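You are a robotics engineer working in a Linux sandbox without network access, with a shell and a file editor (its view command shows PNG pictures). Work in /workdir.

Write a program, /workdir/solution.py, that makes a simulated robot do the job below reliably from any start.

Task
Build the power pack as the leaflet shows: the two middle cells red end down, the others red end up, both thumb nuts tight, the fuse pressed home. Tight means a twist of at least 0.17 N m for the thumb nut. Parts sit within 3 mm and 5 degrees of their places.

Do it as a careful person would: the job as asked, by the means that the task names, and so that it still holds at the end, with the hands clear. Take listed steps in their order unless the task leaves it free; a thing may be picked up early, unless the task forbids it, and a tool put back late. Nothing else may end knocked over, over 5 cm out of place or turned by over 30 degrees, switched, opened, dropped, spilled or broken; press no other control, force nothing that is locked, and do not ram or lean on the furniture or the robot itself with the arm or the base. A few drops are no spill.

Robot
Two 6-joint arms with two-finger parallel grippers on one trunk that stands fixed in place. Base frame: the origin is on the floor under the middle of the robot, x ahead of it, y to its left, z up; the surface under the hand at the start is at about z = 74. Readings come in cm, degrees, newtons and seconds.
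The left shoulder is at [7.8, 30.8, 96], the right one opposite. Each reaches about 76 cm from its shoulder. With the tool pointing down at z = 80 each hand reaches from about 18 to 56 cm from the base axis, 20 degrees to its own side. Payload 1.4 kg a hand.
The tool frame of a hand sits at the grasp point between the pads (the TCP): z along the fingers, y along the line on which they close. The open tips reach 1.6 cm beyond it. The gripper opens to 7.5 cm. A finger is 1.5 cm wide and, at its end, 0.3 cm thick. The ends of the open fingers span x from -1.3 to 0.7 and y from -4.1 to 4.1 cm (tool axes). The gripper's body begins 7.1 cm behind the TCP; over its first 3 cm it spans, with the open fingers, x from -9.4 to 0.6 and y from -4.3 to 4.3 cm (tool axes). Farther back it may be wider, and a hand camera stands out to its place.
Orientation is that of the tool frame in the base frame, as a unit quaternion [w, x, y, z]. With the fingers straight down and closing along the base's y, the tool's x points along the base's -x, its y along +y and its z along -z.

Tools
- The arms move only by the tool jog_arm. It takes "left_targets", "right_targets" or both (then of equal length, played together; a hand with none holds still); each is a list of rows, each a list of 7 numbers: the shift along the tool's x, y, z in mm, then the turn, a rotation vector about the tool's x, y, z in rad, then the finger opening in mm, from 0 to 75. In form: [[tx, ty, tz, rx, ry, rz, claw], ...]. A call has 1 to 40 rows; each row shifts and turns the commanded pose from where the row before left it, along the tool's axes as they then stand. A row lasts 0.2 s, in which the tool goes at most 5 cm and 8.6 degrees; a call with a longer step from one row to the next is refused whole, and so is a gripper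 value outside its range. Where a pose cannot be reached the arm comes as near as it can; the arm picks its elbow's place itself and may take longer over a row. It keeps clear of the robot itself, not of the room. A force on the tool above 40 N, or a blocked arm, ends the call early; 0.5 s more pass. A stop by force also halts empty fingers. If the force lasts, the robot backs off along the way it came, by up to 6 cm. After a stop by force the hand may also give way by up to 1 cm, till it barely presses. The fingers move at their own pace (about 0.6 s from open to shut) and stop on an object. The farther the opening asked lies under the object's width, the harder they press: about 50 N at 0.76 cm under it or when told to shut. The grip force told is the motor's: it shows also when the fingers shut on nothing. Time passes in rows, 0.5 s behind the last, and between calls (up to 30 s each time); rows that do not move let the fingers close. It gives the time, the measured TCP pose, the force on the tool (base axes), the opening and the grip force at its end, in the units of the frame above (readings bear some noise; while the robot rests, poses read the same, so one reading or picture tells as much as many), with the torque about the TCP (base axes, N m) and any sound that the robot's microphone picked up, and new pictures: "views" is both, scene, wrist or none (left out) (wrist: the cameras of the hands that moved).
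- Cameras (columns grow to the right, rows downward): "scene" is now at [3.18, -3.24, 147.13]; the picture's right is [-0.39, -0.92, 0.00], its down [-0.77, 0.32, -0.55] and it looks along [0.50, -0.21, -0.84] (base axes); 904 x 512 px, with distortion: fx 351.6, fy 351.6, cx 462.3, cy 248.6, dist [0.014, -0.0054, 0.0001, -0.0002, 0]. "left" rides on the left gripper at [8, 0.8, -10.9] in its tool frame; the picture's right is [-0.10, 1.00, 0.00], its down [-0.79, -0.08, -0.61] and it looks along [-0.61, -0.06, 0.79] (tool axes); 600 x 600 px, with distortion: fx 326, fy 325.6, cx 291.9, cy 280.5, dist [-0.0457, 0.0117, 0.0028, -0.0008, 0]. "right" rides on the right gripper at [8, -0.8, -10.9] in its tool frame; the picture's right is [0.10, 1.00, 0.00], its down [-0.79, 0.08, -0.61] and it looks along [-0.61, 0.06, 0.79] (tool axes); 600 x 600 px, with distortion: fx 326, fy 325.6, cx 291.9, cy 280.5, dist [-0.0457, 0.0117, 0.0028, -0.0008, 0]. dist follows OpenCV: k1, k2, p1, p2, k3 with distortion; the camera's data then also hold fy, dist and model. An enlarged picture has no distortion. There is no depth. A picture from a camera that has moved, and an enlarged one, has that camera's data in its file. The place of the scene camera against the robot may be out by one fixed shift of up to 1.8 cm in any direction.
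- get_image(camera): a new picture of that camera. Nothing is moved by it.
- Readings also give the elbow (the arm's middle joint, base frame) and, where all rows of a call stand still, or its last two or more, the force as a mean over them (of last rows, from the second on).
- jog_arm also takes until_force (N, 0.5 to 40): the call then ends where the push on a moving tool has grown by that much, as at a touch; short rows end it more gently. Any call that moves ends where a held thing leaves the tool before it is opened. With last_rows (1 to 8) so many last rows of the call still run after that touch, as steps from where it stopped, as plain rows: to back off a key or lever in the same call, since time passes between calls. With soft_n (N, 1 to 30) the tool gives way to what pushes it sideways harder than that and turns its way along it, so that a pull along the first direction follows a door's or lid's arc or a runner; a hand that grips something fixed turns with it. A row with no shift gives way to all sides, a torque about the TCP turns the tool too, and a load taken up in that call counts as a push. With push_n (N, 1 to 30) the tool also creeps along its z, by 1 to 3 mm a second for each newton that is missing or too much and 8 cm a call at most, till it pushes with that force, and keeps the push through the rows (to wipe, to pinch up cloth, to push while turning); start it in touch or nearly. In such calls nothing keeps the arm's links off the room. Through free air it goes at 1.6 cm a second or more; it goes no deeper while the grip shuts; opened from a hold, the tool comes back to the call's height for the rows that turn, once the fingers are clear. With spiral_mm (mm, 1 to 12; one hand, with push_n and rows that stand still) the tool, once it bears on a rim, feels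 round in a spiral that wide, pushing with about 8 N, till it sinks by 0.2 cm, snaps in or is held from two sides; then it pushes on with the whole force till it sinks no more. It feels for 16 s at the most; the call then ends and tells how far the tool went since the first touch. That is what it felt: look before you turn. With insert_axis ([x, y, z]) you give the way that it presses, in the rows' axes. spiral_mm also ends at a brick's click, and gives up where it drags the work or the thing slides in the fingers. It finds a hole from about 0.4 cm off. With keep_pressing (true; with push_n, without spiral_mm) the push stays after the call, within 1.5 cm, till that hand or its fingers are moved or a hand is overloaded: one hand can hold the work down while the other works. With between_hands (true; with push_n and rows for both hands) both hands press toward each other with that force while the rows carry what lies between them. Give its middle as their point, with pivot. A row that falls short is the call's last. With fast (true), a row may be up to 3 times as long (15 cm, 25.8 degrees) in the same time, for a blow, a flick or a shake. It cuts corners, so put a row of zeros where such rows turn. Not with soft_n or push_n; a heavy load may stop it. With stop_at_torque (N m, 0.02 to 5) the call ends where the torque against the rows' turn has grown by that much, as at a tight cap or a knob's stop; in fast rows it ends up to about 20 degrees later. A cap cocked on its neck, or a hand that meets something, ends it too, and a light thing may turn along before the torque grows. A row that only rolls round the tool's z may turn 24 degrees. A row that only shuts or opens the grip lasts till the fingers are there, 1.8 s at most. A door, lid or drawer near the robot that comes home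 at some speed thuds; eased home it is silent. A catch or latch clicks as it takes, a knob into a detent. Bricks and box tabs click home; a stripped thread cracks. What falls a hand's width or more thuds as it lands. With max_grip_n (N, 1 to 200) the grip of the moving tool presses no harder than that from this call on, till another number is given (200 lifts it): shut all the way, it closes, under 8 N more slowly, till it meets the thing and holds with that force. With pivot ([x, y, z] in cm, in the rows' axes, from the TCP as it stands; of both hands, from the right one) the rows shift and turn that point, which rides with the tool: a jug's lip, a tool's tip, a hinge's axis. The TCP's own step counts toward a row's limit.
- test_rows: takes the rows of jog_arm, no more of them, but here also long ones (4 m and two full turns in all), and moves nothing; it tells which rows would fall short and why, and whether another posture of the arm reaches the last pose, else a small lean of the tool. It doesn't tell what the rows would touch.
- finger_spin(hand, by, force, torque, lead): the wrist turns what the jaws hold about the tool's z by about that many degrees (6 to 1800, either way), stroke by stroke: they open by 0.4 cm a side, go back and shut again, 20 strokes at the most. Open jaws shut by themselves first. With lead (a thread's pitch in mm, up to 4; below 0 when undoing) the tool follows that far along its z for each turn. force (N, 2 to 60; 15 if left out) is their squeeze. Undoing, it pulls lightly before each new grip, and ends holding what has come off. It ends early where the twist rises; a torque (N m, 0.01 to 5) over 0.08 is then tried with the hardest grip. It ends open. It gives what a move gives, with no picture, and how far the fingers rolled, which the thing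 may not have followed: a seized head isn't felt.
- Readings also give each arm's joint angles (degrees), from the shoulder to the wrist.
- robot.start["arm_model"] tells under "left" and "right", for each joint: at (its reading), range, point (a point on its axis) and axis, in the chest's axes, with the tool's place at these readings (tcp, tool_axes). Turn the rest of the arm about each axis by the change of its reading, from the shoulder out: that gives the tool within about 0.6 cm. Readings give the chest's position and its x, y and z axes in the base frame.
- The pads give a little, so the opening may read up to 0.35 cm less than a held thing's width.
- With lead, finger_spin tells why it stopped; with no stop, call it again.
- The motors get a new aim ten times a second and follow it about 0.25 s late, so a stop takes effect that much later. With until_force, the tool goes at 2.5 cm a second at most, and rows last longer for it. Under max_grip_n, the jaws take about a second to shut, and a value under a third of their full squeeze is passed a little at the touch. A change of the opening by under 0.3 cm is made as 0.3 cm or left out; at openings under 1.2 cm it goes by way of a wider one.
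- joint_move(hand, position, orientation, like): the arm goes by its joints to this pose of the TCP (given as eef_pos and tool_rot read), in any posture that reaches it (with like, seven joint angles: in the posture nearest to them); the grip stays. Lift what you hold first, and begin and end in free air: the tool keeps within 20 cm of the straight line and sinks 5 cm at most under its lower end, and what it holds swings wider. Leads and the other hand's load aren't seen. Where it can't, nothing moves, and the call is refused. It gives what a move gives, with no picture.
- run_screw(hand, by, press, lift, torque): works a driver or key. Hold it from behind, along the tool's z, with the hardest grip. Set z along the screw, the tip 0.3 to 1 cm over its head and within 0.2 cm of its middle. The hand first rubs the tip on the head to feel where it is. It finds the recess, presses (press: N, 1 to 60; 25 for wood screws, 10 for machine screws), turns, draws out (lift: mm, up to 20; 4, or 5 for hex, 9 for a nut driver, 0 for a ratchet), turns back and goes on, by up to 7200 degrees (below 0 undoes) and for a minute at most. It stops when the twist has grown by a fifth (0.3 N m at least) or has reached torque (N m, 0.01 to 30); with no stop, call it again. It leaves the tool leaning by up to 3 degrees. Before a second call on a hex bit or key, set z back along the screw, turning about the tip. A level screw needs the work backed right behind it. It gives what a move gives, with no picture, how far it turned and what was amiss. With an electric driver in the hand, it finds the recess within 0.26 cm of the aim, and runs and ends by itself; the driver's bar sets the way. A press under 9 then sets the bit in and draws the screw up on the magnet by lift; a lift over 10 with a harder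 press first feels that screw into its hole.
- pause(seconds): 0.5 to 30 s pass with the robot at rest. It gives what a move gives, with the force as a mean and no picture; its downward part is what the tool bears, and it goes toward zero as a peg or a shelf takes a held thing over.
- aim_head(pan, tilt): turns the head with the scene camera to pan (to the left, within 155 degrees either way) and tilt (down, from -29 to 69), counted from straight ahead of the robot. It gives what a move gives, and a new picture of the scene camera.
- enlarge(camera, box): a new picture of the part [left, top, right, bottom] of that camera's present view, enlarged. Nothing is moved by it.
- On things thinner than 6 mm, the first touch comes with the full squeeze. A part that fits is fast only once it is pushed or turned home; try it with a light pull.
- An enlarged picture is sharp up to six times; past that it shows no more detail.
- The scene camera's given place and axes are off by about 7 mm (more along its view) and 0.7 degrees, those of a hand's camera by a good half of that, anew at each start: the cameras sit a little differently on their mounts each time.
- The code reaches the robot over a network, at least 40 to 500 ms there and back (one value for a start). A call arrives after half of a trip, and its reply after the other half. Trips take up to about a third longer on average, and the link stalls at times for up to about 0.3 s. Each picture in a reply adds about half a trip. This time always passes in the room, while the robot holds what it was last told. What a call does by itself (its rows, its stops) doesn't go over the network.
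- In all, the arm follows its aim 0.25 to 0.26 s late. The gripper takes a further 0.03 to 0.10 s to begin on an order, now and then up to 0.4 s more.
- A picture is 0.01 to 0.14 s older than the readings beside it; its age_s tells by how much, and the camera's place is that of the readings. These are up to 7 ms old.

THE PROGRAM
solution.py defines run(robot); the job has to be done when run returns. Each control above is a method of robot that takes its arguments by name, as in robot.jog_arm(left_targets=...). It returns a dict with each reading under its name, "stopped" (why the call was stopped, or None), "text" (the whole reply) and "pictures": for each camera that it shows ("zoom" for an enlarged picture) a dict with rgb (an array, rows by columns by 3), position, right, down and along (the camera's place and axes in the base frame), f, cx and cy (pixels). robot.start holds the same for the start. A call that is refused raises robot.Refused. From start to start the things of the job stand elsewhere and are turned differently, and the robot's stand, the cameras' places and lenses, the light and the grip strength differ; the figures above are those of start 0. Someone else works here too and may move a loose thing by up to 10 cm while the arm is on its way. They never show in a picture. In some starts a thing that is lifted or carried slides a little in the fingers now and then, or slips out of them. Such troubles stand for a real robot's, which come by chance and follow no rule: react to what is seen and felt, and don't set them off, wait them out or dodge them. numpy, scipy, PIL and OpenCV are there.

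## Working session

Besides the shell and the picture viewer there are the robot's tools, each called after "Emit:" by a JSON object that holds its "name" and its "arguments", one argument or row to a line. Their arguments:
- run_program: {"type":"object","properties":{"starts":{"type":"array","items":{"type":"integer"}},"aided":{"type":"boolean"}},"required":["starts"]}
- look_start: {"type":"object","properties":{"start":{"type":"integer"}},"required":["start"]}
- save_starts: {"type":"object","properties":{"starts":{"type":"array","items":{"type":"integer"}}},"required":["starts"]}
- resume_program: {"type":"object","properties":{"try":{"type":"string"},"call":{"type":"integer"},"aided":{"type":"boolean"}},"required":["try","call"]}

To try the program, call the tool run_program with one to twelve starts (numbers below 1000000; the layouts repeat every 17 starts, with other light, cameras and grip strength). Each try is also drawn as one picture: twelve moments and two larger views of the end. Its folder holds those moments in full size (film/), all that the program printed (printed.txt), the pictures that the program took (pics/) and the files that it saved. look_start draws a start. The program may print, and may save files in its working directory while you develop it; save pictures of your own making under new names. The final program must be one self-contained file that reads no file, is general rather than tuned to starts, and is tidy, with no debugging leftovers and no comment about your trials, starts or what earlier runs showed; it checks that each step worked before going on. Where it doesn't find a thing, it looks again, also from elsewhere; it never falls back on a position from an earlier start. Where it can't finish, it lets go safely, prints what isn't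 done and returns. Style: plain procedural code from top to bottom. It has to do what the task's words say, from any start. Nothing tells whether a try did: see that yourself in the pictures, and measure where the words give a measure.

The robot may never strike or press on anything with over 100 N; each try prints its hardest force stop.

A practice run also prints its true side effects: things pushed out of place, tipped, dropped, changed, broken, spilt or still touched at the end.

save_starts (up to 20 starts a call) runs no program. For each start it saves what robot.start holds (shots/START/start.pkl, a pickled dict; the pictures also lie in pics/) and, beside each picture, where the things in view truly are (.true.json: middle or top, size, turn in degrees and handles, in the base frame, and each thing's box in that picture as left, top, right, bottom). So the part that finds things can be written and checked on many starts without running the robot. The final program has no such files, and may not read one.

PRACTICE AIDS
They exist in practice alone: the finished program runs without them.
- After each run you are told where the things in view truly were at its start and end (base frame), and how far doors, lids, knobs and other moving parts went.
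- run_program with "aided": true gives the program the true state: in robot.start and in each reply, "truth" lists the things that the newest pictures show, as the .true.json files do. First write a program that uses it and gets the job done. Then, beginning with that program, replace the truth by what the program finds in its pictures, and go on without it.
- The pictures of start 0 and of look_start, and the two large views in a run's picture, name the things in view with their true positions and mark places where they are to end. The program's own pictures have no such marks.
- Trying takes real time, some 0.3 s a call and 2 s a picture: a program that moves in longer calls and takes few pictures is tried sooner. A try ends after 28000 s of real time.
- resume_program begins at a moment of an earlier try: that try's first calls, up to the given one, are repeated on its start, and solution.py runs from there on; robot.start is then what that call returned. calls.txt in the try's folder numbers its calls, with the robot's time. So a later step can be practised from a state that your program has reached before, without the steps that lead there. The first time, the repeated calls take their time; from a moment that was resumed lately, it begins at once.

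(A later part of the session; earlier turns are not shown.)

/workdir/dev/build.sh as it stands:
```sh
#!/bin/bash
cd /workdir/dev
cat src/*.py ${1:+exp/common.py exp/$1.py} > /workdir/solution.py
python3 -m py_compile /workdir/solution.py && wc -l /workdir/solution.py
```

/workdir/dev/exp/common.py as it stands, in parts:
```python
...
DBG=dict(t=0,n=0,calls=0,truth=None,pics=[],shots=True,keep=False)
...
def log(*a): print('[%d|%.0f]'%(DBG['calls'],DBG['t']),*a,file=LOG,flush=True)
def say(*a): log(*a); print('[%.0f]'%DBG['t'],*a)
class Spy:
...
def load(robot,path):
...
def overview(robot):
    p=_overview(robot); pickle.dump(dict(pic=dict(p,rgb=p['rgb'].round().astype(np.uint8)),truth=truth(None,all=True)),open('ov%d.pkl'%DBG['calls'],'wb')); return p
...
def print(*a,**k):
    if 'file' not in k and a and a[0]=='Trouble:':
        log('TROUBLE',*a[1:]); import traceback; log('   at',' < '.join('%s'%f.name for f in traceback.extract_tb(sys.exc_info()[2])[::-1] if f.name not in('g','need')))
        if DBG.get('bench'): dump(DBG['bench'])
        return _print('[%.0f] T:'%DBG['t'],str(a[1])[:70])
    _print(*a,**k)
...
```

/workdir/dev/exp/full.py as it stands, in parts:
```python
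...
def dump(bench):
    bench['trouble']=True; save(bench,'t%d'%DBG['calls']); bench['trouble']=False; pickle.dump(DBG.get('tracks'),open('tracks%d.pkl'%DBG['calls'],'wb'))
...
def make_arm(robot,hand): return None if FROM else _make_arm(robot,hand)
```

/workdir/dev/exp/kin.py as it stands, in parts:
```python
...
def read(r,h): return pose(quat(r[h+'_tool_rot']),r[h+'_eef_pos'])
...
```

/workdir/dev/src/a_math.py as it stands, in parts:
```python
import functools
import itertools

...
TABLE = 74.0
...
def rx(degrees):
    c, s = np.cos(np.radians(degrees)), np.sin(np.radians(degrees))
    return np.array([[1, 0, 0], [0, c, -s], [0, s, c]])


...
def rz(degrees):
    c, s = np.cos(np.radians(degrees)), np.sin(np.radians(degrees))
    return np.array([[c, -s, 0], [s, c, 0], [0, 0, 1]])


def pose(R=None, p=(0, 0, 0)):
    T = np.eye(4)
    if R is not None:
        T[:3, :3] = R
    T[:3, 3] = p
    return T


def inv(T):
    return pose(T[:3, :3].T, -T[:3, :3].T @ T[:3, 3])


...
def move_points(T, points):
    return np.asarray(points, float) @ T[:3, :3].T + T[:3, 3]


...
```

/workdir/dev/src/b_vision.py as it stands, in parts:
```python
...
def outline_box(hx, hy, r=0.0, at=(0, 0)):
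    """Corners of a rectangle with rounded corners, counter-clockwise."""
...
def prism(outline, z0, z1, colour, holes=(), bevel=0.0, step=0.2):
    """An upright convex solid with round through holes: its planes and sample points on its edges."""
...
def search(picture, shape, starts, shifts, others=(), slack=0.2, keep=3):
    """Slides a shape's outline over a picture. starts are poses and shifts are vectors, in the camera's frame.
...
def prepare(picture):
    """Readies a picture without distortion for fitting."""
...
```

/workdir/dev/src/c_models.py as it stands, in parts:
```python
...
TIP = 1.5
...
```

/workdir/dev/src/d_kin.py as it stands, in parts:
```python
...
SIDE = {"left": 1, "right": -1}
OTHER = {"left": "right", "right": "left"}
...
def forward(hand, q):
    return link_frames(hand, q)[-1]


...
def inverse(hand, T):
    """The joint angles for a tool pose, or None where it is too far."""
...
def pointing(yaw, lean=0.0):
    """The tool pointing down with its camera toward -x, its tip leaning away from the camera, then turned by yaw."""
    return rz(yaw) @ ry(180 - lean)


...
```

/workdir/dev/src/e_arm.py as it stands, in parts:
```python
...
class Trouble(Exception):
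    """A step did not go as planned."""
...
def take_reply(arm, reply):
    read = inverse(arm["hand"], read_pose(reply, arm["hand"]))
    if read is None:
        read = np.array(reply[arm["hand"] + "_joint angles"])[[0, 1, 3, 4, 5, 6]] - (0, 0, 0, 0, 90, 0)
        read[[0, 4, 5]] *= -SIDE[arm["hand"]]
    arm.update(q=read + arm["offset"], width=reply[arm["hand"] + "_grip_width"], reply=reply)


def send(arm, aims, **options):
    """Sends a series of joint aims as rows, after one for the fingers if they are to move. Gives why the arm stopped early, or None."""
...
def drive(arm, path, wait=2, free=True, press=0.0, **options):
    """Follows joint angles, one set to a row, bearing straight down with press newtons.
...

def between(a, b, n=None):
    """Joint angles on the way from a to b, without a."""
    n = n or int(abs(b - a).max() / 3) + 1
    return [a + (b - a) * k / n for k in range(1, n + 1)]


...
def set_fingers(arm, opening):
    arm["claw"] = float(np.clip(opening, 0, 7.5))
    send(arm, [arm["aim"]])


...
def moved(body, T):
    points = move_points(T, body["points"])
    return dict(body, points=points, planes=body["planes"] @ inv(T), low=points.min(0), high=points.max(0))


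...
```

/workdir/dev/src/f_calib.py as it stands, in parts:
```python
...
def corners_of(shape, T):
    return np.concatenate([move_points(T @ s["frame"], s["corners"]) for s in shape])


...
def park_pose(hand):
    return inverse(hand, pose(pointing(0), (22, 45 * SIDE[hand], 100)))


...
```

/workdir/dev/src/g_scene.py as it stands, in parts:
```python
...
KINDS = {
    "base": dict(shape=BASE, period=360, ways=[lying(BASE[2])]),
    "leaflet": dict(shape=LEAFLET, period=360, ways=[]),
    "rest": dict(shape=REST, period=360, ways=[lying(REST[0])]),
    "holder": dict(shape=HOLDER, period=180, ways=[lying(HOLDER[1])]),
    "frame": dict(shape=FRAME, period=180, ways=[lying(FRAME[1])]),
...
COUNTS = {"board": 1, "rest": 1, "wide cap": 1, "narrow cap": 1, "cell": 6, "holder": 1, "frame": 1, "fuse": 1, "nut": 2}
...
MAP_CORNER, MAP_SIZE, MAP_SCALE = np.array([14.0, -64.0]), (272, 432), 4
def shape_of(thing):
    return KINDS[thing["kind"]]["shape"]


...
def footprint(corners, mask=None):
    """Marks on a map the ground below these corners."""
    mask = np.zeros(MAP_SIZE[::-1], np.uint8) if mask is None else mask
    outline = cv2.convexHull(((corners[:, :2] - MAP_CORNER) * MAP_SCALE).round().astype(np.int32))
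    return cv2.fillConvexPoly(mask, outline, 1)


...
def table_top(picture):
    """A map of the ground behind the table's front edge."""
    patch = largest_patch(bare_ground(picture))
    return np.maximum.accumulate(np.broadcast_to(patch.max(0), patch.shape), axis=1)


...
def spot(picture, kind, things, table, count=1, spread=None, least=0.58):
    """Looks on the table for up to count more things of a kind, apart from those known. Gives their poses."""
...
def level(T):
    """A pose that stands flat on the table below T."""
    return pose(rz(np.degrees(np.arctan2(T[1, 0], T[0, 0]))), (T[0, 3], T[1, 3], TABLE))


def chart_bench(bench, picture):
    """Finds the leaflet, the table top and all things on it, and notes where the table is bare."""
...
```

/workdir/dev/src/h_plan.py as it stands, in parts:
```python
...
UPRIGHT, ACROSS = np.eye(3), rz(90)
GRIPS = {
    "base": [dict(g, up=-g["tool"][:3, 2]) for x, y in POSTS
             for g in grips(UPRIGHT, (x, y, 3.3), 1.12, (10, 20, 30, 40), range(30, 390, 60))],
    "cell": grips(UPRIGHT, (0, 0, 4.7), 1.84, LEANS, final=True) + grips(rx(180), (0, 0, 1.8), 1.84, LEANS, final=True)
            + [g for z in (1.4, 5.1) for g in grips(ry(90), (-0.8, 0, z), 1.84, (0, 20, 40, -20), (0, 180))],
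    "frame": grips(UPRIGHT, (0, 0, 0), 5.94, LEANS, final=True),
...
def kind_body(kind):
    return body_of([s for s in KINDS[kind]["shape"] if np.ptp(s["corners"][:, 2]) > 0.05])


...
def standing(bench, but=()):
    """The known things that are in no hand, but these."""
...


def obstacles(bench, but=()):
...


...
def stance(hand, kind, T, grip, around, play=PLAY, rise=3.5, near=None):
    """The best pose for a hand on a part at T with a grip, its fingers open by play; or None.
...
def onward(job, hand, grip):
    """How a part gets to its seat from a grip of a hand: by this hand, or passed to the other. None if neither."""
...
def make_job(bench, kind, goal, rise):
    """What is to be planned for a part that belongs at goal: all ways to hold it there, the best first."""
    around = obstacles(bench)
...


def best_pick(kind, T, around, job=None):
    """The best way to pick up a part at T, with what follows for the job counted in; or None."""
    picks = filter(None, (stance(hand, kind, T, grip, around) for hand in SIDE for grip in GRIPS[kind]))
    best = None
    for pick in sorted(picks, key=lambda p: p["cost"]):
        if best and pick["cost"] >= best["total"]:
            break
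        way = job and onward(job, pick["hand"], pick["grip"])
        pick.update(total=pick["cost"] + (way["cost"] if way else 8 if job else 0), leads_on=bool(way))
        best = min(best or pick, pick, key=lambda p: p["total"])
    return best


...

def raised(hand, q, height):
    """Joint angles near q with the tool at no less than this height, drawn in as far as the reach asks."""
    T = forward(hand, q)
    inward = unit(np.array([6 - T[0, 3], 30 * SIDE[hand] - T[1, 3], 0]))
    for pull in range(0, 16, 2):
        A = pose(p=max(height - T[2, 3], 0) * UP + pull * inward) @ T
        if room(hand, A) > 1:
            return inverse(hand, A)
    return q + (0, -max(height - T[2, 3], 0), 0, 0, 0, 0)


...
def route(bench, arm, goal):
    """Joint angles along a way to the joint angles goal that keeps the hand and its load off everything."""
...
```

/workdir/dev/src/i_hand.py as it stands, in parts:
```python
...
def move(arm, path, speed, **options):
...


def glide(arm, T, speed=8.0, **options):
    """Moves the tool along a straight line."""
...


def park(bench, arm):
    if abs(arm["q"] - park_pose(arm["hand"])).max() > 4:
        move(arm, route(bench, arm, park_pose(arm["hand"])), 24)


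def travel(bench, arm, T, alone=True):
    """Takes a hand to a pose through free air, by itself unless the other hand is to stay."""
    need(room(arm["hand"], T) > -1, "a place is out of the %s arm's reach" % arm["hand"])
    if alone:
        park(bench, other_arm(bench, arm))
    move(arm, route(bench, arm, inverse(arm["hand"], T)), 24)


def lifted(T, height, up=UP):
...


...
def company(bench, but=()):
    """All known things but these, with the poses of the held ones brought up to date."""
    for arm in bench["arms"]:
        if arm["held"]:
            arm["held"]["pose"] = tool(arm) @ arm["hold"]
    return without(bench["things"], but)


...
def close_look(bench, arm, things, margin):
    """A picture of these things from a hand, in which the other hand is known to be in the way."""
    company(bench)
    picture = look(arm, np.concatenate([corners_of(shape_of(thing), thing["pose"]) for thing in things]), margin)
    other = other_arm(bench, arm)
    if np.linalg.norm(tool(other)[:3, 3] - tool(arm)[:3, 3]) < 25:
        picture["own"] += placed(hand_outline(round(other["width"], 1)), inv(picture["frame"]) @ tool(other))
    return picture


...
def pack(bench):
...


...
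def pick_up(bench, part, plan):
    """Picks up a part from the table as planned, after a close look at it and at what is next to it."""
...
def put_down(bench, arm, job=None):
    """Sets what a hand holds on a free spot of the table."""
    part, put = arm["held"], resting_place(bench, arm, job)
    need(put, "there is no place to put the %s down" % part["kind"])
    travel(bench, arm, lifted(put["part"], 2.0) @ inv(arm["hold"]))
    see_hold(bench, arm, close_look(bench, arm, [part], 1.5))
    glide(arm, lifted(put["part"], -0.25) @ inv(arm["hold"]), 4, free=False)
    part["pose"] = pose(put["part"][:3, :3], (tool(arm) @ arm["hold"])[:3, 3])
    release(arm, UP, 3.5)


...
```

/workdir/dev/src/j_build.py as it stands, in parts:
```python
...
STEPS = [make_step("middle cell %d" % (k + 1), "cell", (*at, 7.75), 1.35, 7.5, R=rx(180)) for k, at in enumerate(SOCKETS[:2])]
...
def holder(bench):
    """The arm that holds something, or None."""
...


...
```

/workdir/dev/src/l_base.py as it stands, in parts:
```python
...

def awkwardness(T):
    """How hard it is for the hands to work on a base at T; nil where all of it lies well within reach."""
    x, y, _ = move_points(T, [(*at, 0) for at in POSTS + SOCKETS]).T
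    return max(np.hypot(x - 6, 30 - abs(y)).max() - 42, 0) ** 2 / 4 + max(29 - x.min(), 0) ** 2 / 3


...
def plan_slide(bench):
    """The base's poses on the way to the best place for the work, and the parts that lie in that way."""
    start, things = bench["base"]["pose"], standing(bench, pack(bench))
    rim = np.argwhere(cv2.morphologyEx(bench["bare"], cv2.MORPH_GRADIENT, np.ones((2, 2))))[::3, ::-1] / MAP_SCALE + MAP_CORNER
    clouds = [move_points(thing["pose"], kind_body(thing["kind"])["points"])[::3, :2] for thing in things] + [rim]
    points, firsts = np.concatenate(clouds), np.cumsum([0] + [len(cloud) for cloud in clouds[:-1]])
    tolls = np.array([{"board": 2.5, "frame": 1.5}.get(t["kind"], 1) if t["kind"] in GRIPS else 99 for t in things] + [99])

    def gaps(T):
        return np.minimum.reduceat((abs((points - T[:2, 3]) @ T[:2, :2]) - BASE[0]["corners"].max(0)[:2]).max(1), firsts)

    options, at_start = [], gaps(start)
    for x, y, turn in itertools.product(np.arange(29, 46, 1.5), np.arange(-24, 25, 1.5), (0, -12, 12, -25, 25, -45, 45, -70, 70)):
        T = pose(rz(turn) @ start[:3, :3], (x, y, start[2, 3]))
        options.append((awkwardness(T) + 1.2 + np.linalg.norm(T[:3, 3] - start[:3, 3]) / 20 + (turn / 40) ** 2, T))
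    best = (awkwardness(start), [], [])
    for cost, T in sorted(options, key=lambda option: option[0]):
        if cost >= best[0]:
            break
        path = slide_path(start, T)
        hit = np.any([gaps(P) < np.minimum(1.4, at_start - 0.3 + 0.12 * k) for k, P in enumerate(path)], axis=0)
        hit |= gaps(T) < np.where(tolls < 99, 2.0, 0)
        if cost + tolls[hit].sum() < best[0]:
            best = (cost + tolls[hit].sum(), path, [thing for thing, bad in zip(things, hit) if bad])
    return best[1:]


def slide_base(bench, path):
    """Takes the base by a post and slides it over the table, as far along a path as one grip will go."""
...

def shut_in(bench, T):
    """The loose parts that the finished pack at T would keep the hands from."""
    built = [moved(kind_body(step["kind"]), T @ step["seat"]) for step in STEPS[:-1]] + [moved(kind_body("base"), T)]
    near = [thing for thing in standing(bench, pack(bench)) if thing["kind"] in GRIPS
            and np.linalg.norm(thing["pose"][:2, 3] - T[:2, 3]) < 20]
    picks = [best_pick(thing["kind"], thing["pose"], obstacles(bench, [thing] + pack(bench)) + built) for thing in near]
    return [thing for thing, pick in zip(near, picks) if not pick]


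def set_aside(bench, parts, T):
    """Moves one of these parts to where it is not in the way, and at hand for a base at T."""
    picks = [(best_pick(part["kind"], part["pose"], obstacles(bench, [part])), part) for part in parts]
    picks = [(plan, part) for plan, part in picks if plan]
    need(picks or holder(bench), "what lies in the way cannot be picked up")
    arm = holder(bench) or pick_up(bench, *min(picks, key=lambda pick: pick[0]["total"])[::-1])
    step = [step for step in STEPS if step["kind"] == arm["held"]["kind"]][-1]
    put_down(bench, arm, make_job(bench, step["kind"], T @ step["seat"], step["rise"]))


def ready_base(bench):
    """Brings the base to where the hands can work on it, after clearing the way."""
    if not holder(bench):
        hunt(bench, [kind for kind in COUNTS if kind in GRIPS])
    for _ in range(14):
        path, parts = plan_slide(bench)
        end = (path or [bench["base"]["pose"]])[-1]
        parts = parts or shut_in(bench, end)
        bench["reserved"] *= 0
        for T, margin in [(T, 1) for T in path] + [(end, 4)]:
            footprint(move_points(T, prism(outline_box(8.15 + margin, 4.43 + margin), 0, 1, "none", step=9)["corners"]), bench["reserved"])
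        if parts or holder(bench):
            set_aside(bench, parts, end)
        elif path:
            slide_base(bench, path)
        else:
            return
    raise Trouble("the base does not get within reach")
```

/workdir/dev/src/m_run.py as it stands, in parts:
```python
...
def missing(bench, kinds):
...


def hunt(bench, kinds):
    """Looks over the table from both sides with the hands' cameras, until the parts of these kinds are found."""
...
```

```bash
cd /workdir/dev; cat > exp/drift.py <<'E'
def bias(arm,label):
    a=arm['aim'].copy(); out=[]
    for s in (1,-1):
        send(arm,between(a,a+3*s,2)+[a+3*s]+between(a+3*s,a,4)+[a]*3); out.append(arm['q']-arm['offset']-a)
    say(label.ljust(10),((out[0]+out[1])/2).round(2))
def sync(arm):
    T=forward(arm['hand'],arm['aim']); x,y,z,w=Rotation.from_matrix(T[:3,:3]).as_quat(); t=DBG['t']
    r=arm['robot'].joint_move(hand=arm['hand'],position=T[:3,3].tolist(),orientation=[w,x,y,z],like=arm['reply'][arm['hand']+'_joint angles'])
    q=arm['q']; take_reply(arm,r); say('sync %.1fs'%(DBG['t']-t),'moved',(arm['q']-q).round(2),'off aim',(arm['q']-arm['offset']-arm['aim']).round(2)); log(r['text'])
def run(robot):
    robot=Spy(robot); b=load(robot,'/workdir/runs/040_start39/s0.pkl'); arm=b['arms'][0]; P=park_pose('right')
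    bias(arm,'start'); sync(arm); bias(arm,'synced')
    far=np.array([-15,62,42,63,5,33.]); say(forward('right',far)[:3,3])
    for k in range(2):
        move(arm,between(arm['q'],far),24); move(arm,between(arm['q'],far+(0,4,-5,0,0,0)),6); move(arm,between(arm['q'],far),6); set_fingers(arm,3+k)
        move(arm,between(arm['q'],P),24); bias(arm,'far')
    sync(arm); bias(arm,'synced')
    for k in range(3):
        move(arm,between(arm['q'],P+(50,0,0,-40,50,90)),24); move(arm,between(arm['q'],P),24)
    bias(arm,'big'); sync(arm); bias(arm,'synced')
    T=pose(pointing(0),(42,-42,TABLE+TIP)); arm['claw']=0
    travel(b,arm,lifted(T,3)); bias(arm,'low'); glide(arm,T,4,free=False); q=arm['q']
    for f in (6,16,26,26,26,26,26): drive(arm,[q,q],free=False,press=f)
    say(arm['reply']['right_force']); drive(arm,[q],free=False); glide(arm,lifted(T,3)); bias(arm,'low')
    move(arm,between(arm['q'],P),24); bias(arm,'pressed'); sync(arm); bias(arm,'synced')
    arm['aim']=arm['aim']+(1,1,-2,1,1,1); sync(arm); bias(arm,'shifted')
E
./build.sh drift
```

```text
2244 /workdir/solution.py
```

Emit:
{"name": "resume_program", "arguments": {
  "try": "040_start39",
  "call": 29
}}

```text
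start 39: the program ran to its end; ended at 229 s after 57 calls; force stops 0; side effects: none; picture: runs/041_start39/film.png
truly, at the start (base frame, cm): pack base middle [59.9, -2.5, 78.9], turned -84.0 degrees; cell middle [64.8, 15.1, 77.2], turned -48.0 degrees; cell middle [60.2, 14.7, 77.2], turned -79.0 degrees; cell middle [54.9, 12.1, 77.6], turned -90.0 degrees; cell middle [40.7, 24.1, 77.2], turned 64.0 degrees; cell middle [49.5, 16.7, 77.6], turned -90.0 degrees; cell middle [34.2, 7.6, 77.2], turned 117.0 degrees; spacer frame middle [34.4, 18.6, 74.4], turned 93.0 degrees; wide contact cap middle [40.8, -28.7, 74.6], turned -71.0 degrees; narrow contact cap middle [54.2, -36.0, 74.6], turned 173.0 degrees; protection board middle [41.7, 9.5, 75.4], turned 76.0 degrees; thumb nut middle [43.4, -10.7, 74.7], turned -44.0 degrees; thumb nut middle [41.1, -15.8, 74.7], turned -126.0 degrees; fuse middle [34.0, -13.0, 74.4], turned -175.0 degrees; blue plug middle [38.1, 41.5, 74.6], turned -90.0 degrees; white plug middle [37.9, 37.0, 74.6], turned -90.0 degrees
truly, at the end (base frame, cm): pack base middle [59.9, -2.5, 78.9], turned -84.0 degrees; cell middle [64.8, 15.1, 77.2], turned -48.0 degrees; cell middle [60.2, 14.7, 77.2], turned -79.0 degrees; cell middle [54.9, 12.1, 77.6], turned -90.0 degrees; cell middle [40.7, 24.1, 77.2], turned 64.0 degrees; cell middle [49.5, 16.7, 77.6], turned -90.0 degrees; cell middle [34.2, 7.6, 77.2], turned 117.0 degrees; spacer frame middle [34.4, 18.6, 74.4], turned 93.0 degrees; wide contact cap middle [40.8, -28.7, 74.6], turned -71.0 degrees; narrow contact cap middle [54.2, -36.0, 74.6], turned 173.0 degrees; protection board middle [41.7, 9.5, 75.4], turned 76.0 degrees; thumb nut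 middle [43.4, -10.7, 74.7], turned -44.0 degrees; thumb nut middle [41.1, -15.8, 74.7], turned -126.0 degrees; fuse middle [34.0, -13.0, 74.4], turned -175.0 degrees; blue plug middle [38.1, 41.5, 74.6], turned -90.0 degrees; white plug middle [37.9, 37.0, 74.6], turned -90.0 degrees
[78] start      [-0.05 -0.1   0.3  -0.02  0.07  0.03]
[79] sync 0.9s moved [0.07 0.13 0.01 0.11 0.05 0.07] off aim [-0.41 -0.75 -0.53 -0.56 -0.67 -0.49]
[84] synced     [-0.09  0.09 -0.02  0.21  0.   -0.18]
[84] [ 56.83 -42.65  83.91]
[104] far        [-0.06  0.04  0.23 -0.05 -0.04 -0.15]
[123] far        [-0.12  0.35 -0.    0.11 -0.09 -0.16]
[124] sync 1.0s moved [ 0.05  0.05 -0.01  0.05  0.07  0.05] off aim [-0.43 -0.57 -0.8  -0.43 -0.78 -0.62]
[129] synced     [-0.03  0.12  0.19  0.24 -0.02 -0.12]
[165] big        [ 0.01  0.06  0.01  0.23  0.   -0.04]
[166] sync 1.0s moved [ 0.01 -0.03  0.05 -0.02  0.    0.01] off aim [-0.07 -0.63 -0.85 -0.53 -0.49 -0.29]
[171] synced     [-0.17  0.16  0.08  0.08 -0.14 -0.21]
[181] low        [ 0.07  0.14 -0.04  0.09  0.11  0.07]
[197] [-1.1, 0.8, 20.4]
[207] low        [-0.05  0.04  0.09  0.13 -0.03  0.09]
[216] pressed    [ 0.08 -0.09  0.11  0.16 -0.06  0.28]
[217] sync 0.9s moved [-0.09  0.02  0.05  0.   -0.1  -0.08] off aim [-0.26 -0.89 -0.61 -0.52 -0.83 -0.1 ]
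[223] synced     [-0.16  0.29 -0.04  0.26 -0.06 -0.31]
[224] sync 0.9s moved [1.07 0.63 0.04 0.43 0.72 1.15] off aim [-0.39 -0.93  1.22 -0.87 -1.05 -0.61]
[229] shifted    [-0.06  0.22 -0.04 -0.05 -0.01 -0.07]
```

```bash
cd /workdir/dev
cat > exp/ov2.py <<'E'
def run(robot):
    robot=Spy(robot); arms=[make_arm(robot,h) for h in ('right','left')]
    for arm in arms: move(arm,between(arm["q"],park_pose(arm["hand"])),20)
    overview(robot)
E
./build.sh ov2
```

```text
2222 /workdir/solution.py
```

Emit:
{"name": "run_program", "arguments": {
  "starts": [8,10,11,12,13,15,16]
}}

```text
start 8: the program ran to its end; ended at 11 s after 7 calls; force stops 0; side effects: none; picture: runs/042_start8/film.png
truly, at the start (base frame, cm): pack base middle [45.5, -1.5, 78.9], turned -90.0 degrees; cell middle [60.0, 15.3, 77.2], turned 19.0 degrees; cell middle [49.9, 16.7, 77.6], turned -90.0 degrees; cell middle [59.7, 7.4, 77.2], turned 151.0 degrees; cell middle [45.0, 26.3, 77.2], turned 175.0 degrees; cell middle [44.5, 16.7, 77.6], turned -90.0 degrees; cell middle [35.8, 0.7, 77.2], turned 41.0 degrees; spacer frame middle [34.3, 22.3, 74.4], turned 178.0 degrees; wide contact cap middle [56.1, -14.3, 74.6], turned -17.0 degrees; narrow contact cap middle [35.9, -24.1, 74.6], turned 45.0 degrees; protection board middle [55.3, -31.1, 75.4], turned -88.0 degrees; thumb nut middle [31.6, -13.9, 74.7], turned 46.0 degrees; thumb nut middle [32.9, -7.8, 74.7], turned 83.0 degrees; fuse middle [36.5, -34.6, 74.4], turned 116.0 degrees; board rest middle [47.2, -22.2, 75.0], turned -90.0 degrees; cell holder middle [47.2, 16.7, 74.8], turned -90.0 degrees
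truly, at the end (base frame, cm): pack base middle [45.5, -1.5, 78.9], turned -90.0 degrees; cell middle [60.0, 15.3, 77.2], turned 19.0 degrees; cell middle [49.9, 16.7, 77.6], turned -90.0 degrees; cell middle [59.7, 7.4, 77.2], turned 151.0 degrees; cell middle [45.0, 26.3, 77.2], turned 175.0 degrees; cell middle [44.5, 16.7, 77.6], turned -90.0 degrees; cell middle [35.8, 0.7, 77.2], turned 41.0 degrees; spacer frame middle [34.3, 22.3, 74.4], turned 178.0 degrees; wide contact cap middle [56.1, -14.3, 74.6], turned -17.0 degrees; narrow contact cap middle [35.9, -24.1, 74.6], turned 45.0 degrees; protection board middle [55.3, -31.1, 75.4], turned -88.0 degrees; thumb nut middle [31.6, -13.9, 74.7], turned 46.0 degrees; thumb nut middle [32.9, -7.8, 74.7], turned 83.0 degrees; fuse middle [36.5, -34.6, 74.4], turned 116.0 degrees; blue plug middle [33.1, 41.5, 74.6], turned -90.0 degrees; white plug middle [32.9, 37.0, 74.6], turned -90.0 degrees

start 10: the program ran to its end; ended at 8 s after 7 calls; force stops 0; side effects: none; picture: runs/042_start10/film.png
truly, at the start (base frame, cm): pack base middle [56.0, 1.4, 78.9], turned 165.0 degrees; cell middle [64.7, 24.5, 77.2], turned -93.0 degrees; cell middle [53.6, 16.0, 77.6], turned -90.0 degrees; cell middle [53.6, 11.4, 77.6], turned -90.0 degrees; cell middle [40.7, 22.5, 77.2], turned 8.0 degrees; cell middle [48.2, 16.0, 77.6], turned -90.0 degrees; cell middle [43.5, -9.7, 77.2], turned 118.0 degrees; spacer frame middle [37.6, 12.7, 74.4], turned -105.0 degrees; wide contact cap middle [39.1, -16.8, 74.6], turned 149.0 degrees; narrow contact cap middle [42.2, -26.6, 74.6], turned -54.0 degrees; protection board middle [62.3, -18.2, 75.4], turned -89.0 degrees; thumb nut middle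 [42.3, -2.7, 74.7], turned -41.0 degrees; thumb nut middle [37.1, -0.8, 74.7], turned 178.0 degrees; fuse middle [34.0, -24.7, 74.4], turned -119.0 degrees; blue plug middle [38.1, 41.5, 74.6], turned -90.0 degrees; white plug middle [37.9, 37.0, 74.6], turned -90.0 degrees
truly, at the end (base frame, cm): pack base middle [56.0, 1.4, 78.9], turned 165.0 degrees; cell middle [64.7, 24.5, 77.2], turned -93.0 degrees; cell middle [53.6, 16.0, 77.6], turned -90.0 degrees; cell middle [53.6, 11.4, 77.6], turned -90.0 degrees; cell middle [40.7, 22.5, 77.2], turned 8.0 degrees; cell middle [48.2, 16.0, 77.6], turned -90.0 degrees; cell middle [43.5, -9.7, 77.2], turned 118.0 degrees; spacer frame middle [37.6, 12.7, 74.4], turned -105.0 degrees; wide contact cap middle [39.1, -16.8, 74.6], turned 149.0 degrees; narrow contact cap middle [42.2, -26.6, 74.6], turned -54.0 degrees; protection board middle [62.3, -18.2, 75.4], turned -89.0 degrees; thumb nut middle [42.3, -2.7, 74.7], turned -41.0 degrees; thumb nut middle [37.1, -0.8, 74.7], turned 178.0 degrees; fuse middle [34.0, -24.7, 74.4], turned -119.0 degrees; blue plug middle [38.1, 41.5, 74.6], turned -90.0 degrees; white plug middle [37.9, 37.0, 74.6], turned -90.0 degrees

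start 11: the program ran to its end; ended at 9 s after 7 calls; force stops 0; side effects: none; picture: runs/042_start11/film.png
truly, at the start (base frame, cm): pack base middle [55.7, 0.2, 78.9], turned -167.0 degrees; cell middle [64.0, 22.8, 77.2], turned -36.0 degrees; cell middle [57.3, 16.6, 77.6], turned -98.0 degrees; cell middle [56.6, 12.0, 77.6], turned -98.0 degrees; cell middle [52.6, 21.9, 77.6], turned -98.0 degrees; cell middle [51.9, 17.3, 77.6], turned -98.0 degrees; cell middle [37.3, -0.4, 77.2], turned 151.0 degrees; spacer frame middle [40.7, 14.6, 74.4], turned -93.0 degrees; wide contact cap middle [44.6, -20.4, 74.6], turned 151.0 degrees; narrow contact cap middle [61.6, -13.4, 74.6], turned 8.0 degrees; protection board middle [43.7, -32.9, 75.4], turned -72.0 degrees; thumb nut middle [33.7, -24.3, 74.7], turned 82.0 degrees; thumb nut middle [38.2, -6.4, 74.7], turned -63.0 degrees; fuse middle [48.3, -16.4, 74.4], turned 114.0 degrees; blue plug middle [38.1, 41.5, 74.6], turned -90.0 degrees; white plug middle [37.9, 37.0, 74.6], turned -90.0 degrees
truly, at the end (base frame, cm): pack base middle [55.7, 0.2, 78.9], turned -167.0 degrees; cell middle [64.0, 22.8, 77.2], turned -36.0 degrees; cell middle [57.3, 16.6, 77.6], turned -98.0 degrees; cell middle [56.6, 12.0, 77.6], turned -98.0 degrees; cell middle [52.6, 21.9, 77.6], turned -98.0 degrees; cell middle [51.9, 17.3, 77.6], turned -98.0 degrees; cell middle [37.3, -0.4, 77.2], turned 151.0 degrees; spacer frame middle [40.7, 14.6, 74.4], turned -93.0 degrees; wide contact cap middle [44.6, -20.4, 74.6], turned 151.0 degrees; narrow contact cap middle [61.6, -13.4, 74.6], turned 8.0 degrees; protection board middle [43.7, -32.9, 75.4], turned -72.0 degrees; thumb nut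 middle [33.7, -24.3, 74.7], turned 82.0 degrees; thumb nut middle [38.2, -6.4, 74.7], turned -63.0 degrees; fuse middle [48.3, -16.4, 74.4], turned 114.0 degrees; blue plug middle [38.1, 41.5, 74.6], turned -90.0 degrees; white plug middle [37.9, 37.0, 74.6], turned -90.0 degrees

start 12: the program ran to its end; ended at 9 s after 7 calls; force stops 0; side effects: none; picture: runs/042_start12/film.png
truly, at the start (base frame, cm): pack base middle [46.6, -2.9, 78.9], turned -95.0 degrees; cell middle [59.2, 20.4, 77.2], turned -17.0 degrees; cell middle [50.8, 16.9, 77.6], turned -60.0 degrees; cell middle [58.1, 2.8, 77.2], turned -175.0 degrees; cell middle [43.8, 18.3, 77.6], turned -60.0 degrees; cell middle [46.1, 14.3, 77.6], turned -60.0 degrees; cell middle [35.0, 3.2, 77.2], turned -18.0 degrees; spacer frame middle [33.0, 17.9, 74.4], turned -99.0 degrees; wide contact cap middle [36.8, -23.0, 74.6], turned -159.0 degrees; narrow contact cap middle [57.3, -2.8, 74.6], turned 3.0 degrees; protection board middle [50.8, -23.0, 75.9], turned 164.0 degrees; thumb nut middle [30.7, -12.0, 74.7], turned 113.0 degrees; thumb nut middle [35.8, -13.3, 74.7], turned 83.0 degrees; fuse middle [39.6, -35.6, 74.4], turned -25.0 degrees; blue plug middle [33.1, 41.5, 74.6], turned -90.0 degrees; white plug middle [32.9, 37.0, 74.6], turned -90.0 degrees
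truly, at the end (base frame, cm): pack base middle [46.6, -2.9, 78.9], turned -95.0 degrees; cell middle [59.2, 20.4, 77.2], turned -17.0 degrees; cell middle [50.8, 16.9, 77.6], turned -60.0 degrees; cell middle [58.1, 2.8, 77.2], turned -175.0 degrees; cell middle [43.8, 18.3, 77.6], turned -60.0 degrees; cell middle [46.1, 14.3, 77.6], turned -60.0 degrees; cell middle [35.0, 3.2, 77.2], turned -18.0 degrees; spacer frame middle [33.0, 17.9, 74.4], turned -99.0 degrees; wide contact cap middle [36.8, -23.0, 74.6], turned -159.0 degrees; narrow contact cap middle [57.3, -2.8, 74.6], turned 3.0 degrees; protection board middle [50.8, -23.0, 75.9], turned 164.0 degrees; thumb nut middle [30.7, -12.0, 74.7], turned 113.0 degrees; thumb nut middle [35.8, -13.3, 74.7], turned 83.0 degrees; fuse middle [39.6, -35.6, 74.4], turned -25.0 degrees; blue plug middle [33.1, 41.5, 74.6], turned -90.0 degrees; white plug middle [32.9, 37.0, 74.6], turned -90.0 degrees

start 13: the program ran to its end; ended at 8 s after 7 calls; force stops 0; side effects: none; picture: runs/042_start13/film.png
truly, at the start (base frame, cm): pack base middle [49.9, -5.7, 78.9], turned -135.0 degrees; cell middle [57.5, 10.1, 77.2], turned -85.0 degrees; cell middle [49.3, 12.3, 77.6], turned -94.0 degrees; cell middle [49.0, 7.7, 77.6], turned -94.0 degrees; cell middle [44.3, 17.3, 77.6], turned -94.0 degrees; cell middle [43.9, 12.7, 77.6], turned -94.0 degrees; cell middle [29.2, -7.6, 77.2], turned 85.0 degrees; spacer frame middle [31.3, 9.0, 74.4], turned -100.0 degrees; wide contact cap middle [31.2, -38.9, 74.6], turned -83.0 degrees; protection board middle [35.8, -23.8, 75.4], turned -116.0 degrees; thumb nut middle [35.5, -2.7, 74.7], turned -9.0 degrees; thumb nut middle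 [37.7, -11.8, 74.7], turned 175.0 degrees; fuse middle [54.1, -18.3, 74.4], turned 7.0 degrees; blue plug middle [33.1, 36.5, 74.6], turned -90.0 degrees; white plug middle [32.9, 32.0, 74.6], turned -90.0 degrees; purple plug middle [33.2, 27.5, 74.5], turned -90.0 degrees
truly, at the end (base frame, cm): pack base middle [49.9, -5.7, 78.9], turned -135.0 degrees; cell middle [57.5, 10.1, 77.2], turned -85.0 degrees; cell middle [49.3, 12.3, 77.6], turned -94.0 degrees; cell middle [49.0, 7.7, 77.6], turned -94.0 degrees; cell middle [44.3, 17.3, 77.6], turned -94.0 degrees; cell middle [43.9, 12.7, 77.6], turned -94.0 degrees; cell middle [29.2, -7.6, 77.2], turned 85.0 degrees; spacer frame middle [31.3, 9.0, 74.4], turned -100.0 degrees; wide contact cap middle [31.2, -38.9, 74.6], turned -83.0 degrees; narrow contact cap middle [63.3, -36.0, 74.6], turned 62.0 degrees; protection board middle [35.8, -23.8, 75.4], turned -116.0 degrees; thumb nut middle [35.5, -2.7, 74.7], turned -9.0 degrees; thumb nut middle [37.7, -11.8, 74.7], turned 175.0 degrees; fuse middle [54.1, -18.3, 74.4], turned 7.0 degrees; blue plug middle [33.1, 36.5, 74.6], turned -90.0 degrees; white plug middle [32.9, 32.0, 74.6], turned -90.0 degrees

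start 15: the program ran to its end; ended at 10 s after 7 calls; force stops 0; side effects: none; picture: runs/042_start15/film.png
truly, at the start (base frame, cm): pack base middle [59.4, -2.3, 78.9], turned 86.0 degrees; cell middle [64.8, 12.4, 77.2], turned -142.0 degrees; cell middle [56.6, 16.4, 77.6], turned -109.0 degrees; cell middle [55.1, 12.0, 77.6], turned -109.0 degrees; cell middle [52.9, 22.5, 77.6], turned -109.0 degrees; cell middle [51.4, 18.1, 77.6], turned -109.0 degrees; cell middle [37.8, -7.4, 77.2], turned -51.0 degrees; spacer frame middle [41.4, 16.1, 74.4], turned -88.0 degrees; wide contact cap middle [37.5, -16.1, 74.6], turned -53.0 degrees; narrow contact cap middle [37.6, -23.7, 74.6], turned 103.0 degrees; protection board middle [50.4, -39.9, 75.4], turned -39.0 degrees; thumb nut middle [49.6, 2.5, 74.7], turned -15.0 degrees; thumb nut middle [44.9, 3.9, 74.7], turned -62.0 degrees; fuse middle [53.4, -14.6, 74.6], turned 14.0 degrees; board rest middle [48.0, -20.5, 75.0], turned -93.0 degrees; blue plug middle [38.1, 41.5, 74.6], turned -90.0 degrees
truly, at the end (base frame, cm): pack base middle [59.4, -2.3, 78.9], turned 86.0 degrees; cell middle [64.8, 12.4, 77.2], turned -142.0 degrees; cell middle [56.6, 16.4, 77.6], turned -109.0 degrees; cell middle [55.1, 12.0, 77.6], turned -109.0 degrees; cell middle [52.9, 22.5, 77.6], turned -109.0 degrees; cell middle [51.4, 18.1, 77.6], turned -109.0 degrees; cell middle [37.8, -7.4, 77.2], turned -51.0 degrees; spacer frame middle [41.4, 16.1, 74.4], turned -88.0 degrees; wide contact cap middle [37.5, -16.1, 74.6], turned -53.0 degrees; narrow contact cap middle [37.6, -23.7, 74.6], turned 103.0 degrees; protection board middle [50.4, -39.9, 75.4], turned -39.0 degrees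; thumb nut middle [49.6, 2.5, 74.7], turned -15.0 degrees; thumb nut middle [44.9, 3.9, 74.7], turned -62.0 degrees; fuse middle [53.4, -14.6, 74.6], turned 14.0 degrees; blue plug middle [38.1, 41.5, 74.6], turned -90.0 degrees; white plug middle [37.9, 37.0, 74.6], turned -90.0 degrees

start 16: the program ran to its end; ended at 9 s after 7 calls; force stops 0; side effects: none; picture: runs/042_start16/film.png
truly, at the start (base frame, cm): pack base middle [51.8, -2.5, 78.9], turned -134.0 degrees; cell middle [55.4, 15.1, 77.2], turned -79.0 degrees; cell middle [49.0, 17.8, 77.6], turned -92.0 degrees; cell middle [48.9, 13.2, 77.6], turned -92.0 degrees; cell middle [43.7, 22.6, 77.6], turned -92.0 degrees; cell middle [43.6, 18.0, 77.6], turned -92.0 degrees; cell middle [31.2, -0.1, 77.2], turned 94.0 degrees; spacer frame middle [30.9, 10.5, 74.4], turned -93.0 degrees; wide contact cap middle [48.8, -38.0, 74.6], turned 151.0 degrees; narrow contact cap middle [33.1, -37.5, 74.6], turned 166.0 degrees; protection board middle [55.8, -21.9, 75.4], turned -85.0 degrees; thumb nut middle [40.0, -23.3, 74.7], turned -134.0 degrees; thumb nut middle [38.4, 5.2, 74.7], turned -71.0 degrees; fuse middle [30.7, -29.3, 74.4], turned 133.0 degrees; blue plug middle [33.1, 41.5, 74.6], turned -90.0 degrees; white plug middle [32.9, 37.0, 74.6], turned -90.0 degrees
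truly, at the end (base frame, cm): pack base middle [51.8, -2.5, 78.9], turned -134.0 degrees; cell middle [55.4, 15.1, 77.2], turned -79.0 degrees; cell middle [49.0, 17.8, 77.6], turned -92.0 degrees; cell middle [48.9, 13.2, 77.6], turned -92.0 degrees; cell middle [43.7, 22.6, 77.6], turned -92.0 degrees; cell middle [43.6, 18.0, 77.6], turned -92.0 degrees; cell middle [31.2, -0.1, 77.2], turned 94.0 degrees; spacer frame middle [30.9, 10.5, 74.4], turned -93.0 degrees; wide contact cap middle [48.8, -38.0, 74.6], turned 151.0 degrees; narrow contact cap middle [33.1, -37.5, 74.6], turned 166.0 degrees; protection board middle [55.8, -21.9, 75.4], turned -85.0 degrees; thumb nut middle [40.0, -23.3, 74.7], turned -134.0 degrees; thumb nut middle [38.4, 5.2, 74.7], turned -71.0 degrees; fuse middle [30.7, -29.3, 74.4], turned 133.0 degrees; blue plug middle [33.1, 41.5, 74.6], turned -90.0 degrees; white plug middle [32.9, 37.0, 74.6], turned -90.0 degrees
```

```bash
cd /workdir/dev; python3 - <<'E'
import re
def sub(f,a,b):
    s=open(f).read(); assert s.count(a)==1,(f,a,s.count(a)); open(f,'w').write(s.replace(a,b))
f='src/h_plan.py'
s=open(f).read()
i=s.index('def best_pick('); j=s.index('def raised(')
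s=s[:i]+'''def best_pick(kind, T, around, job=None, hands=SIDE):
    """The best way to pick up a part at T, with what follows for the job counted in; or None."""
    picks = filter(None, (stance(hand, kind, T, grip, around) for hand in hands for grip in GRIPS[kind]))
    best = None
    for pick in sorted(picks, key=lambda p: p["cost"]):
        if best and pick["cost"] >= best["total"]:
            break
        way = job and onward(job, pick["hand"], pick["grip"])
        pick.update(total=pick["cost"] + (way["cost"] if way else 8 if job else 0), leads_on=bool(way))
        best = min(best or pick, pick, key=lambda p: p["total"])
    return best


def distance_from(mask):
    return cv2.distanceTransform(1 - mask, cv2.DIST_L2, 5) / MAP_SCALE


def free_ground(bench, part):
    """A map of how far each place on the table is from anything but this part, in cm."""
    taken = 1 - bench["bare"]
    for thing in standing(bench, [part]):
        footprint(corners_of(shape_of(thing), thing["pose"]), taken)
    taken[:, :int((20 - MAP_CORNER[0]) * MAP_SCALE)] = 1
    return distance_from(taken)


def on_map(chart, points):
    index = ((np.asarray(points)[..., :2] - MAP_CORNER) * MAP_SCALE).round().astype(int).clip(0, np.subtract(MAP_SIZE, 1))
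    return chart[index[..., 1], index[..., 0]]


# The room that a part is given on the table, from other things and from the ground that is reserved for the base.
ROOMY, SCANT, ANYWHERE = (1.8, 3.8), (1.2, 0.7), (0.7, -np.inf)


def resting_place(bench, part, hand, grip, job, margins):
    """Where a hand can put a part down: near by, with room around it, and so that the job can go on from there."""
    kind, around = part["kind"], obstacles(bench, [part])
    free = np.minimum(free_ground(bench, part) - margins[0], distance_from(bench["reserved"]) - margins[1])
    attitudes = [way["pose"][:3, :3] @ rz(turn) for way in KINDS[kind]["ways"] for turn in (0, 180)] + [UPRIGHT, rx(180)]
    flat = max(attitudes, key=lambda R: (R @ grip["up"])[2].round(2))
    points = kind_body(kind)["points"] @ flat.T
    offset = np.r_[-(points.min(0) + points.max(0))[:2] / 2, TABLE - points[:, 2].min()]
    places = np.array(list(itertools.product(np.arange(24, 62), np.arange(-50, 42), [0])))
    places = places[on_map(free, places) > np.ptp(points, axis=0)[:2].min() / 2]
    reaches = {side: np.hypot(places[:, 0] - 6, places[:, 1] - 30 * SIDE[side]) for side in SIDE}
    costs = (np.hypot(*(places - part["pose"][:3, 3])[:, :2].T) / 40 + np.maximum(reaches[hand] - 44, 0) / 4
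             + np.maximum(reaches[OTHER[hand]] - 44, 0) / (8 if job and not onward(job, hand, grip) else 60)
             + 4 / np.clip(on_map(free, places) + 1.8, 0.1, 8))
    best, tried = None, []
    for k in np.argsort(costs):
        if len(tried) == 10 or (best and best["leads_on"] and len(tried) > 1):
            break
        if any(np.linalg.norm(places[k] - p) < 5 for p in tried):
            continue
        yaws = [yaw for yaw in range(0, 360 if KINDS[kind]["period"] or flat[2, 2] ** 2 < 0.5 else 1, 15)
                if on_map(free, (points[::5] + offset) @ rz(yaw).T + places[k]).min() > 0]
        tried += [places[k]] * bool(yaws)
        puts = [stance(hand, kind, pose(rz(yaw), places[k]) @ pose(flat, offset), grip, around) for yaw in yaws]
        for put in sorted(filter(None, puts), key=lambda s: s["cost"])[::1 if job else 99]:
            again = best_pick(kind, put["part"], around, job)
            if again:
                put.update(total=costs[k] + put["cost"] + again["total"], leads_on=again["leads_on"] or not job)
                best = min(best or put, put, key=lambda s: s["total"])
    return best


def best_rest(bench, part, hand, grip, job, choices=(ROOMY, SCANT, ANYWHERE)):
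    """A resting place with as much room as can be had, but above all one from which the job can go on; or None."""
    best = None
    for rank, margins in enumerate(choices):
        put = None if best and (best["leads_on"] or margins is ANYWHERE) else resting_place(bench, part, hand, grip, job, margins)
        if put and (not best or put["leads_on"]):
            best = dict(put, total=put["total"] + 2 * rank)
    return best


'''+s[j:]
open(f,'w').write(s)
sub('src/i_hand.py','''    part, put = arm["held"], resting_place(bench, arm, job)
''','''    company(bench)
    part, put = arm["held"], best_rest(bench, arm["held"], arm["hand"], arm["grip"], job)
''')
sub('src/i_hand.py','''def park(bench, arm):
    if abs(arm["q"] - park_pose(arm["hand"])).max() > 4:
        move(arm, route(bench, arm, park_pose(arm["hand"])), 24)
''','''def fly(bench, arm, q):
    """Goes to these joint angles by a free way. An arm that has been missing its aim takes it afresh."""
    if abs(arm["sag"]).max() > 0.4:
        renew_aim(arm)
    move(arm, route(bench, arm, q), 24)
    if abs(arm["sag"]).max() > 0.4:
        renew_aim(arm)


def park(bench, arm):
    if abs(arm["q"] - park_pose(arm["hand"])).max() > 4:
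        fly(bench, arm, park_pose(arm["hand"]))
''')
sub('src/i_hand.py','''    move(arm, route(bench, arm, inverse(arm["hand"], T)), 24)
''','''    fly(bench, arm, inverse(arm["hand"], T))
''')
sub('src/e_arm.py','''def between(a, b, n=None):''','''def renew_aim(arm):
    """Makes the place where an arm stands its aim. Rows only tell changes, so the aim as reckoned here may drift."""
    hand, reply = arm["hand"], arm["reply"]
    with contextlib.suppress(arm["robot"].Refused):
        arm["reply"] = arm["robot"].joint_move(hand=hand, position=list(reply[hand + "_eef_pos"]),
                                               orientation=list(reply[hand + "_tool_rot"]), like=list(reply[hand + "_joint angles"]))
        arm.update(aim=arm["q"] - arm["offset"], sag=np.zeros(6))
        take_reply(arm, arm["reply"])


def between(a, b, n=None):''')
sub('src/a_math.py','import functools\n','import contextlib\nimport functools\n')
sub('src/m_run.py','''    for arm in bench["arms"]:
        park(bench, arm)
''','''    for arm in bench["arms"]:
        renew_aim(arm)
        park(bench, arm)
''')
f='src/l_base.py'
sub(f,'''tolls = np.array([{"board": 2.5, "frame": 1.5}.get(t["kind"], 1) if t["kind"] in GRIPS else 99 for t in things] + [99])''',
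'''tolls = np.array([t.get("toll", TOLLS.get(t["kind"], 99)) for t in things] + [99])''')
sub(f,'''def awkwardness(T):''','''TOLLS = dict.fromkeys(GRIPS, 1) | {"board": 2.5, "frame": 1.5}


def awkwardness(T):''')
s=open(f).read()
i=s.index('def shut_in(')
s=s[:i]+'''def shut_in(bench, T):
    """The loose parts that the finished pack at T would keep the hands from."""
    built = [moved(kind_body(step["kind"]), T @ step["seat"]) for step in STEPS[:-1]] + [moved(kind_body("base"), T)]
    near = [thing for thing in standing(bench, pack(bench)) if thing["kind"] in GRIPS and "toll" not in thing
            and np.linalg.norm(thing["pose"][:2, 3] - T[:2, 3]) < 20]
    picks = [best_pick(thing["kind"], thing["pose"], obstacles(bench, [thing] + pack(bench)) + built) for thing in near]
    return [thing for thing, pick in zip(near, picks) if not pick]


def last_job(bench, kind, T):
    """The job of the last part of a kind, with the base at T."""
    step = [step for step in STEPS if step["kind"] == kind][-1]
    return make_job(bench, kind, T @ step["seat"], step["rise"])


def set_aside(bench, parts, T):
    """Moves one of these parts to where it is not in the way, and at hand for a base at T.

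    If there is no room for any of them, they are to be shunned."""
    picks = [(best_pick(part["kind"], part["pose"], obstacles(bench, [part]), hands=[hand]), part) for part in parts for hand in SIDE]
    options = []
    for plan, part in sorted((pick for pick in picks if pick[0]), key=lambda pick: pick[0]["total"]):
        if not options or part is options[0][2]:
            job = last_job(bench, part["kind"], T)
            put = best_rest(bench, part, plan["hand"], plan["grip"], job, (ROOMY, SCANT))
            options += [(plan["total"] + put["total"], plan, part, job)] if put else []
    if options:
        _, plan, part, job = min(options, key=lambda option: option[0])
        put_down(bench, pick_up(bench, part, plan), job)
    else:
        for part in parts:
            part["toll"] = 99


def ready_base(bench):
    """Brings the base to where the hands can work on it, after clearing the way."""
    if not holder(bench):
        hunt(bench, [kind for kind in COUNTS if kind in GRIPS])
    for _ in range(14):
        path, parts = plan_slide(bench)
        end = (path or [bench["base"]["pose"]])[-1]
        bench["reserved"] *= 0
        for T, margin in [(T, 1.4) for T in path] + [(end, 2.0)]:
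            footprint(move_points(T, prism(outline_box(8.15 + margin, 4.43 + margin), 0, 1, "none", step=9)["corners"]), bench["reserved"])
        parts = parts or shut_in(bench, end)
        if holder(bench):
            put_down(bench, holder(bench), last_job(bench, holder(bench)["held"]["kind"], end))
        elif parts:
            set_aside(bench, parts, end)
        elif path:
            slide_base(bench, path)
        else:
            return
    raise Trouble("the base does not get within reach")
'''
open(f,'w').write(s)
E
cat > mk_benches.py <<'E'
from lib import *
import re
out={}
fs=sorted(glob.glob('/workdir/runs/01[12]_*/ov.pkl'))+glob.glob('/workdir/runs/042_*/ov7.pkl')+['/workdir/runs/040_start39/ov7.pkl','/workdir/runs/034_start14/ov7.pkl']
for f in fs:
    n=int(re.search(r'start(\d+)',f).group(1))%17
    d=pickle.load(open(f,'rb')); p=prepare(d['pic']); t=time.time()
    seen=spot(p,"base",[],table_top(p),spread=(2,2,2,.7,.7,8),least=.6); base=dict(kind='base',pose=level(seen[0]))
    b=dict(base=base,things=[base],reserved=np.zeros(MAP_SIZE[::-1],np.uint8))
    chart_bench(b,dict(p,frame=base['pose']@inv(seen[0])@p['frame'])); out[n]=b
    print(n,missing(b,COUNTS),'leaflet' in [t['kind'] for t in b['things']],'%.0fs'%(time.time()-t))
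pickle.dump(out,open('benches.pkl','wb'))
E
python3 mk_benches.py
```

```text
0 [] True 18s
1 [] True 17s
2 [] True 15s
3 [] True 17s
4 [] True 17s
6 [] True 17s
7 [] True 17s
9 [] True 20s
8 [] True 17s
16 [] True 18s
12 [] True 17s
10 [] True 18s
13 [] True 16s
11 [] True 18s
15 [] True 18s
5 [] True 17s
14 [] True 17s
```

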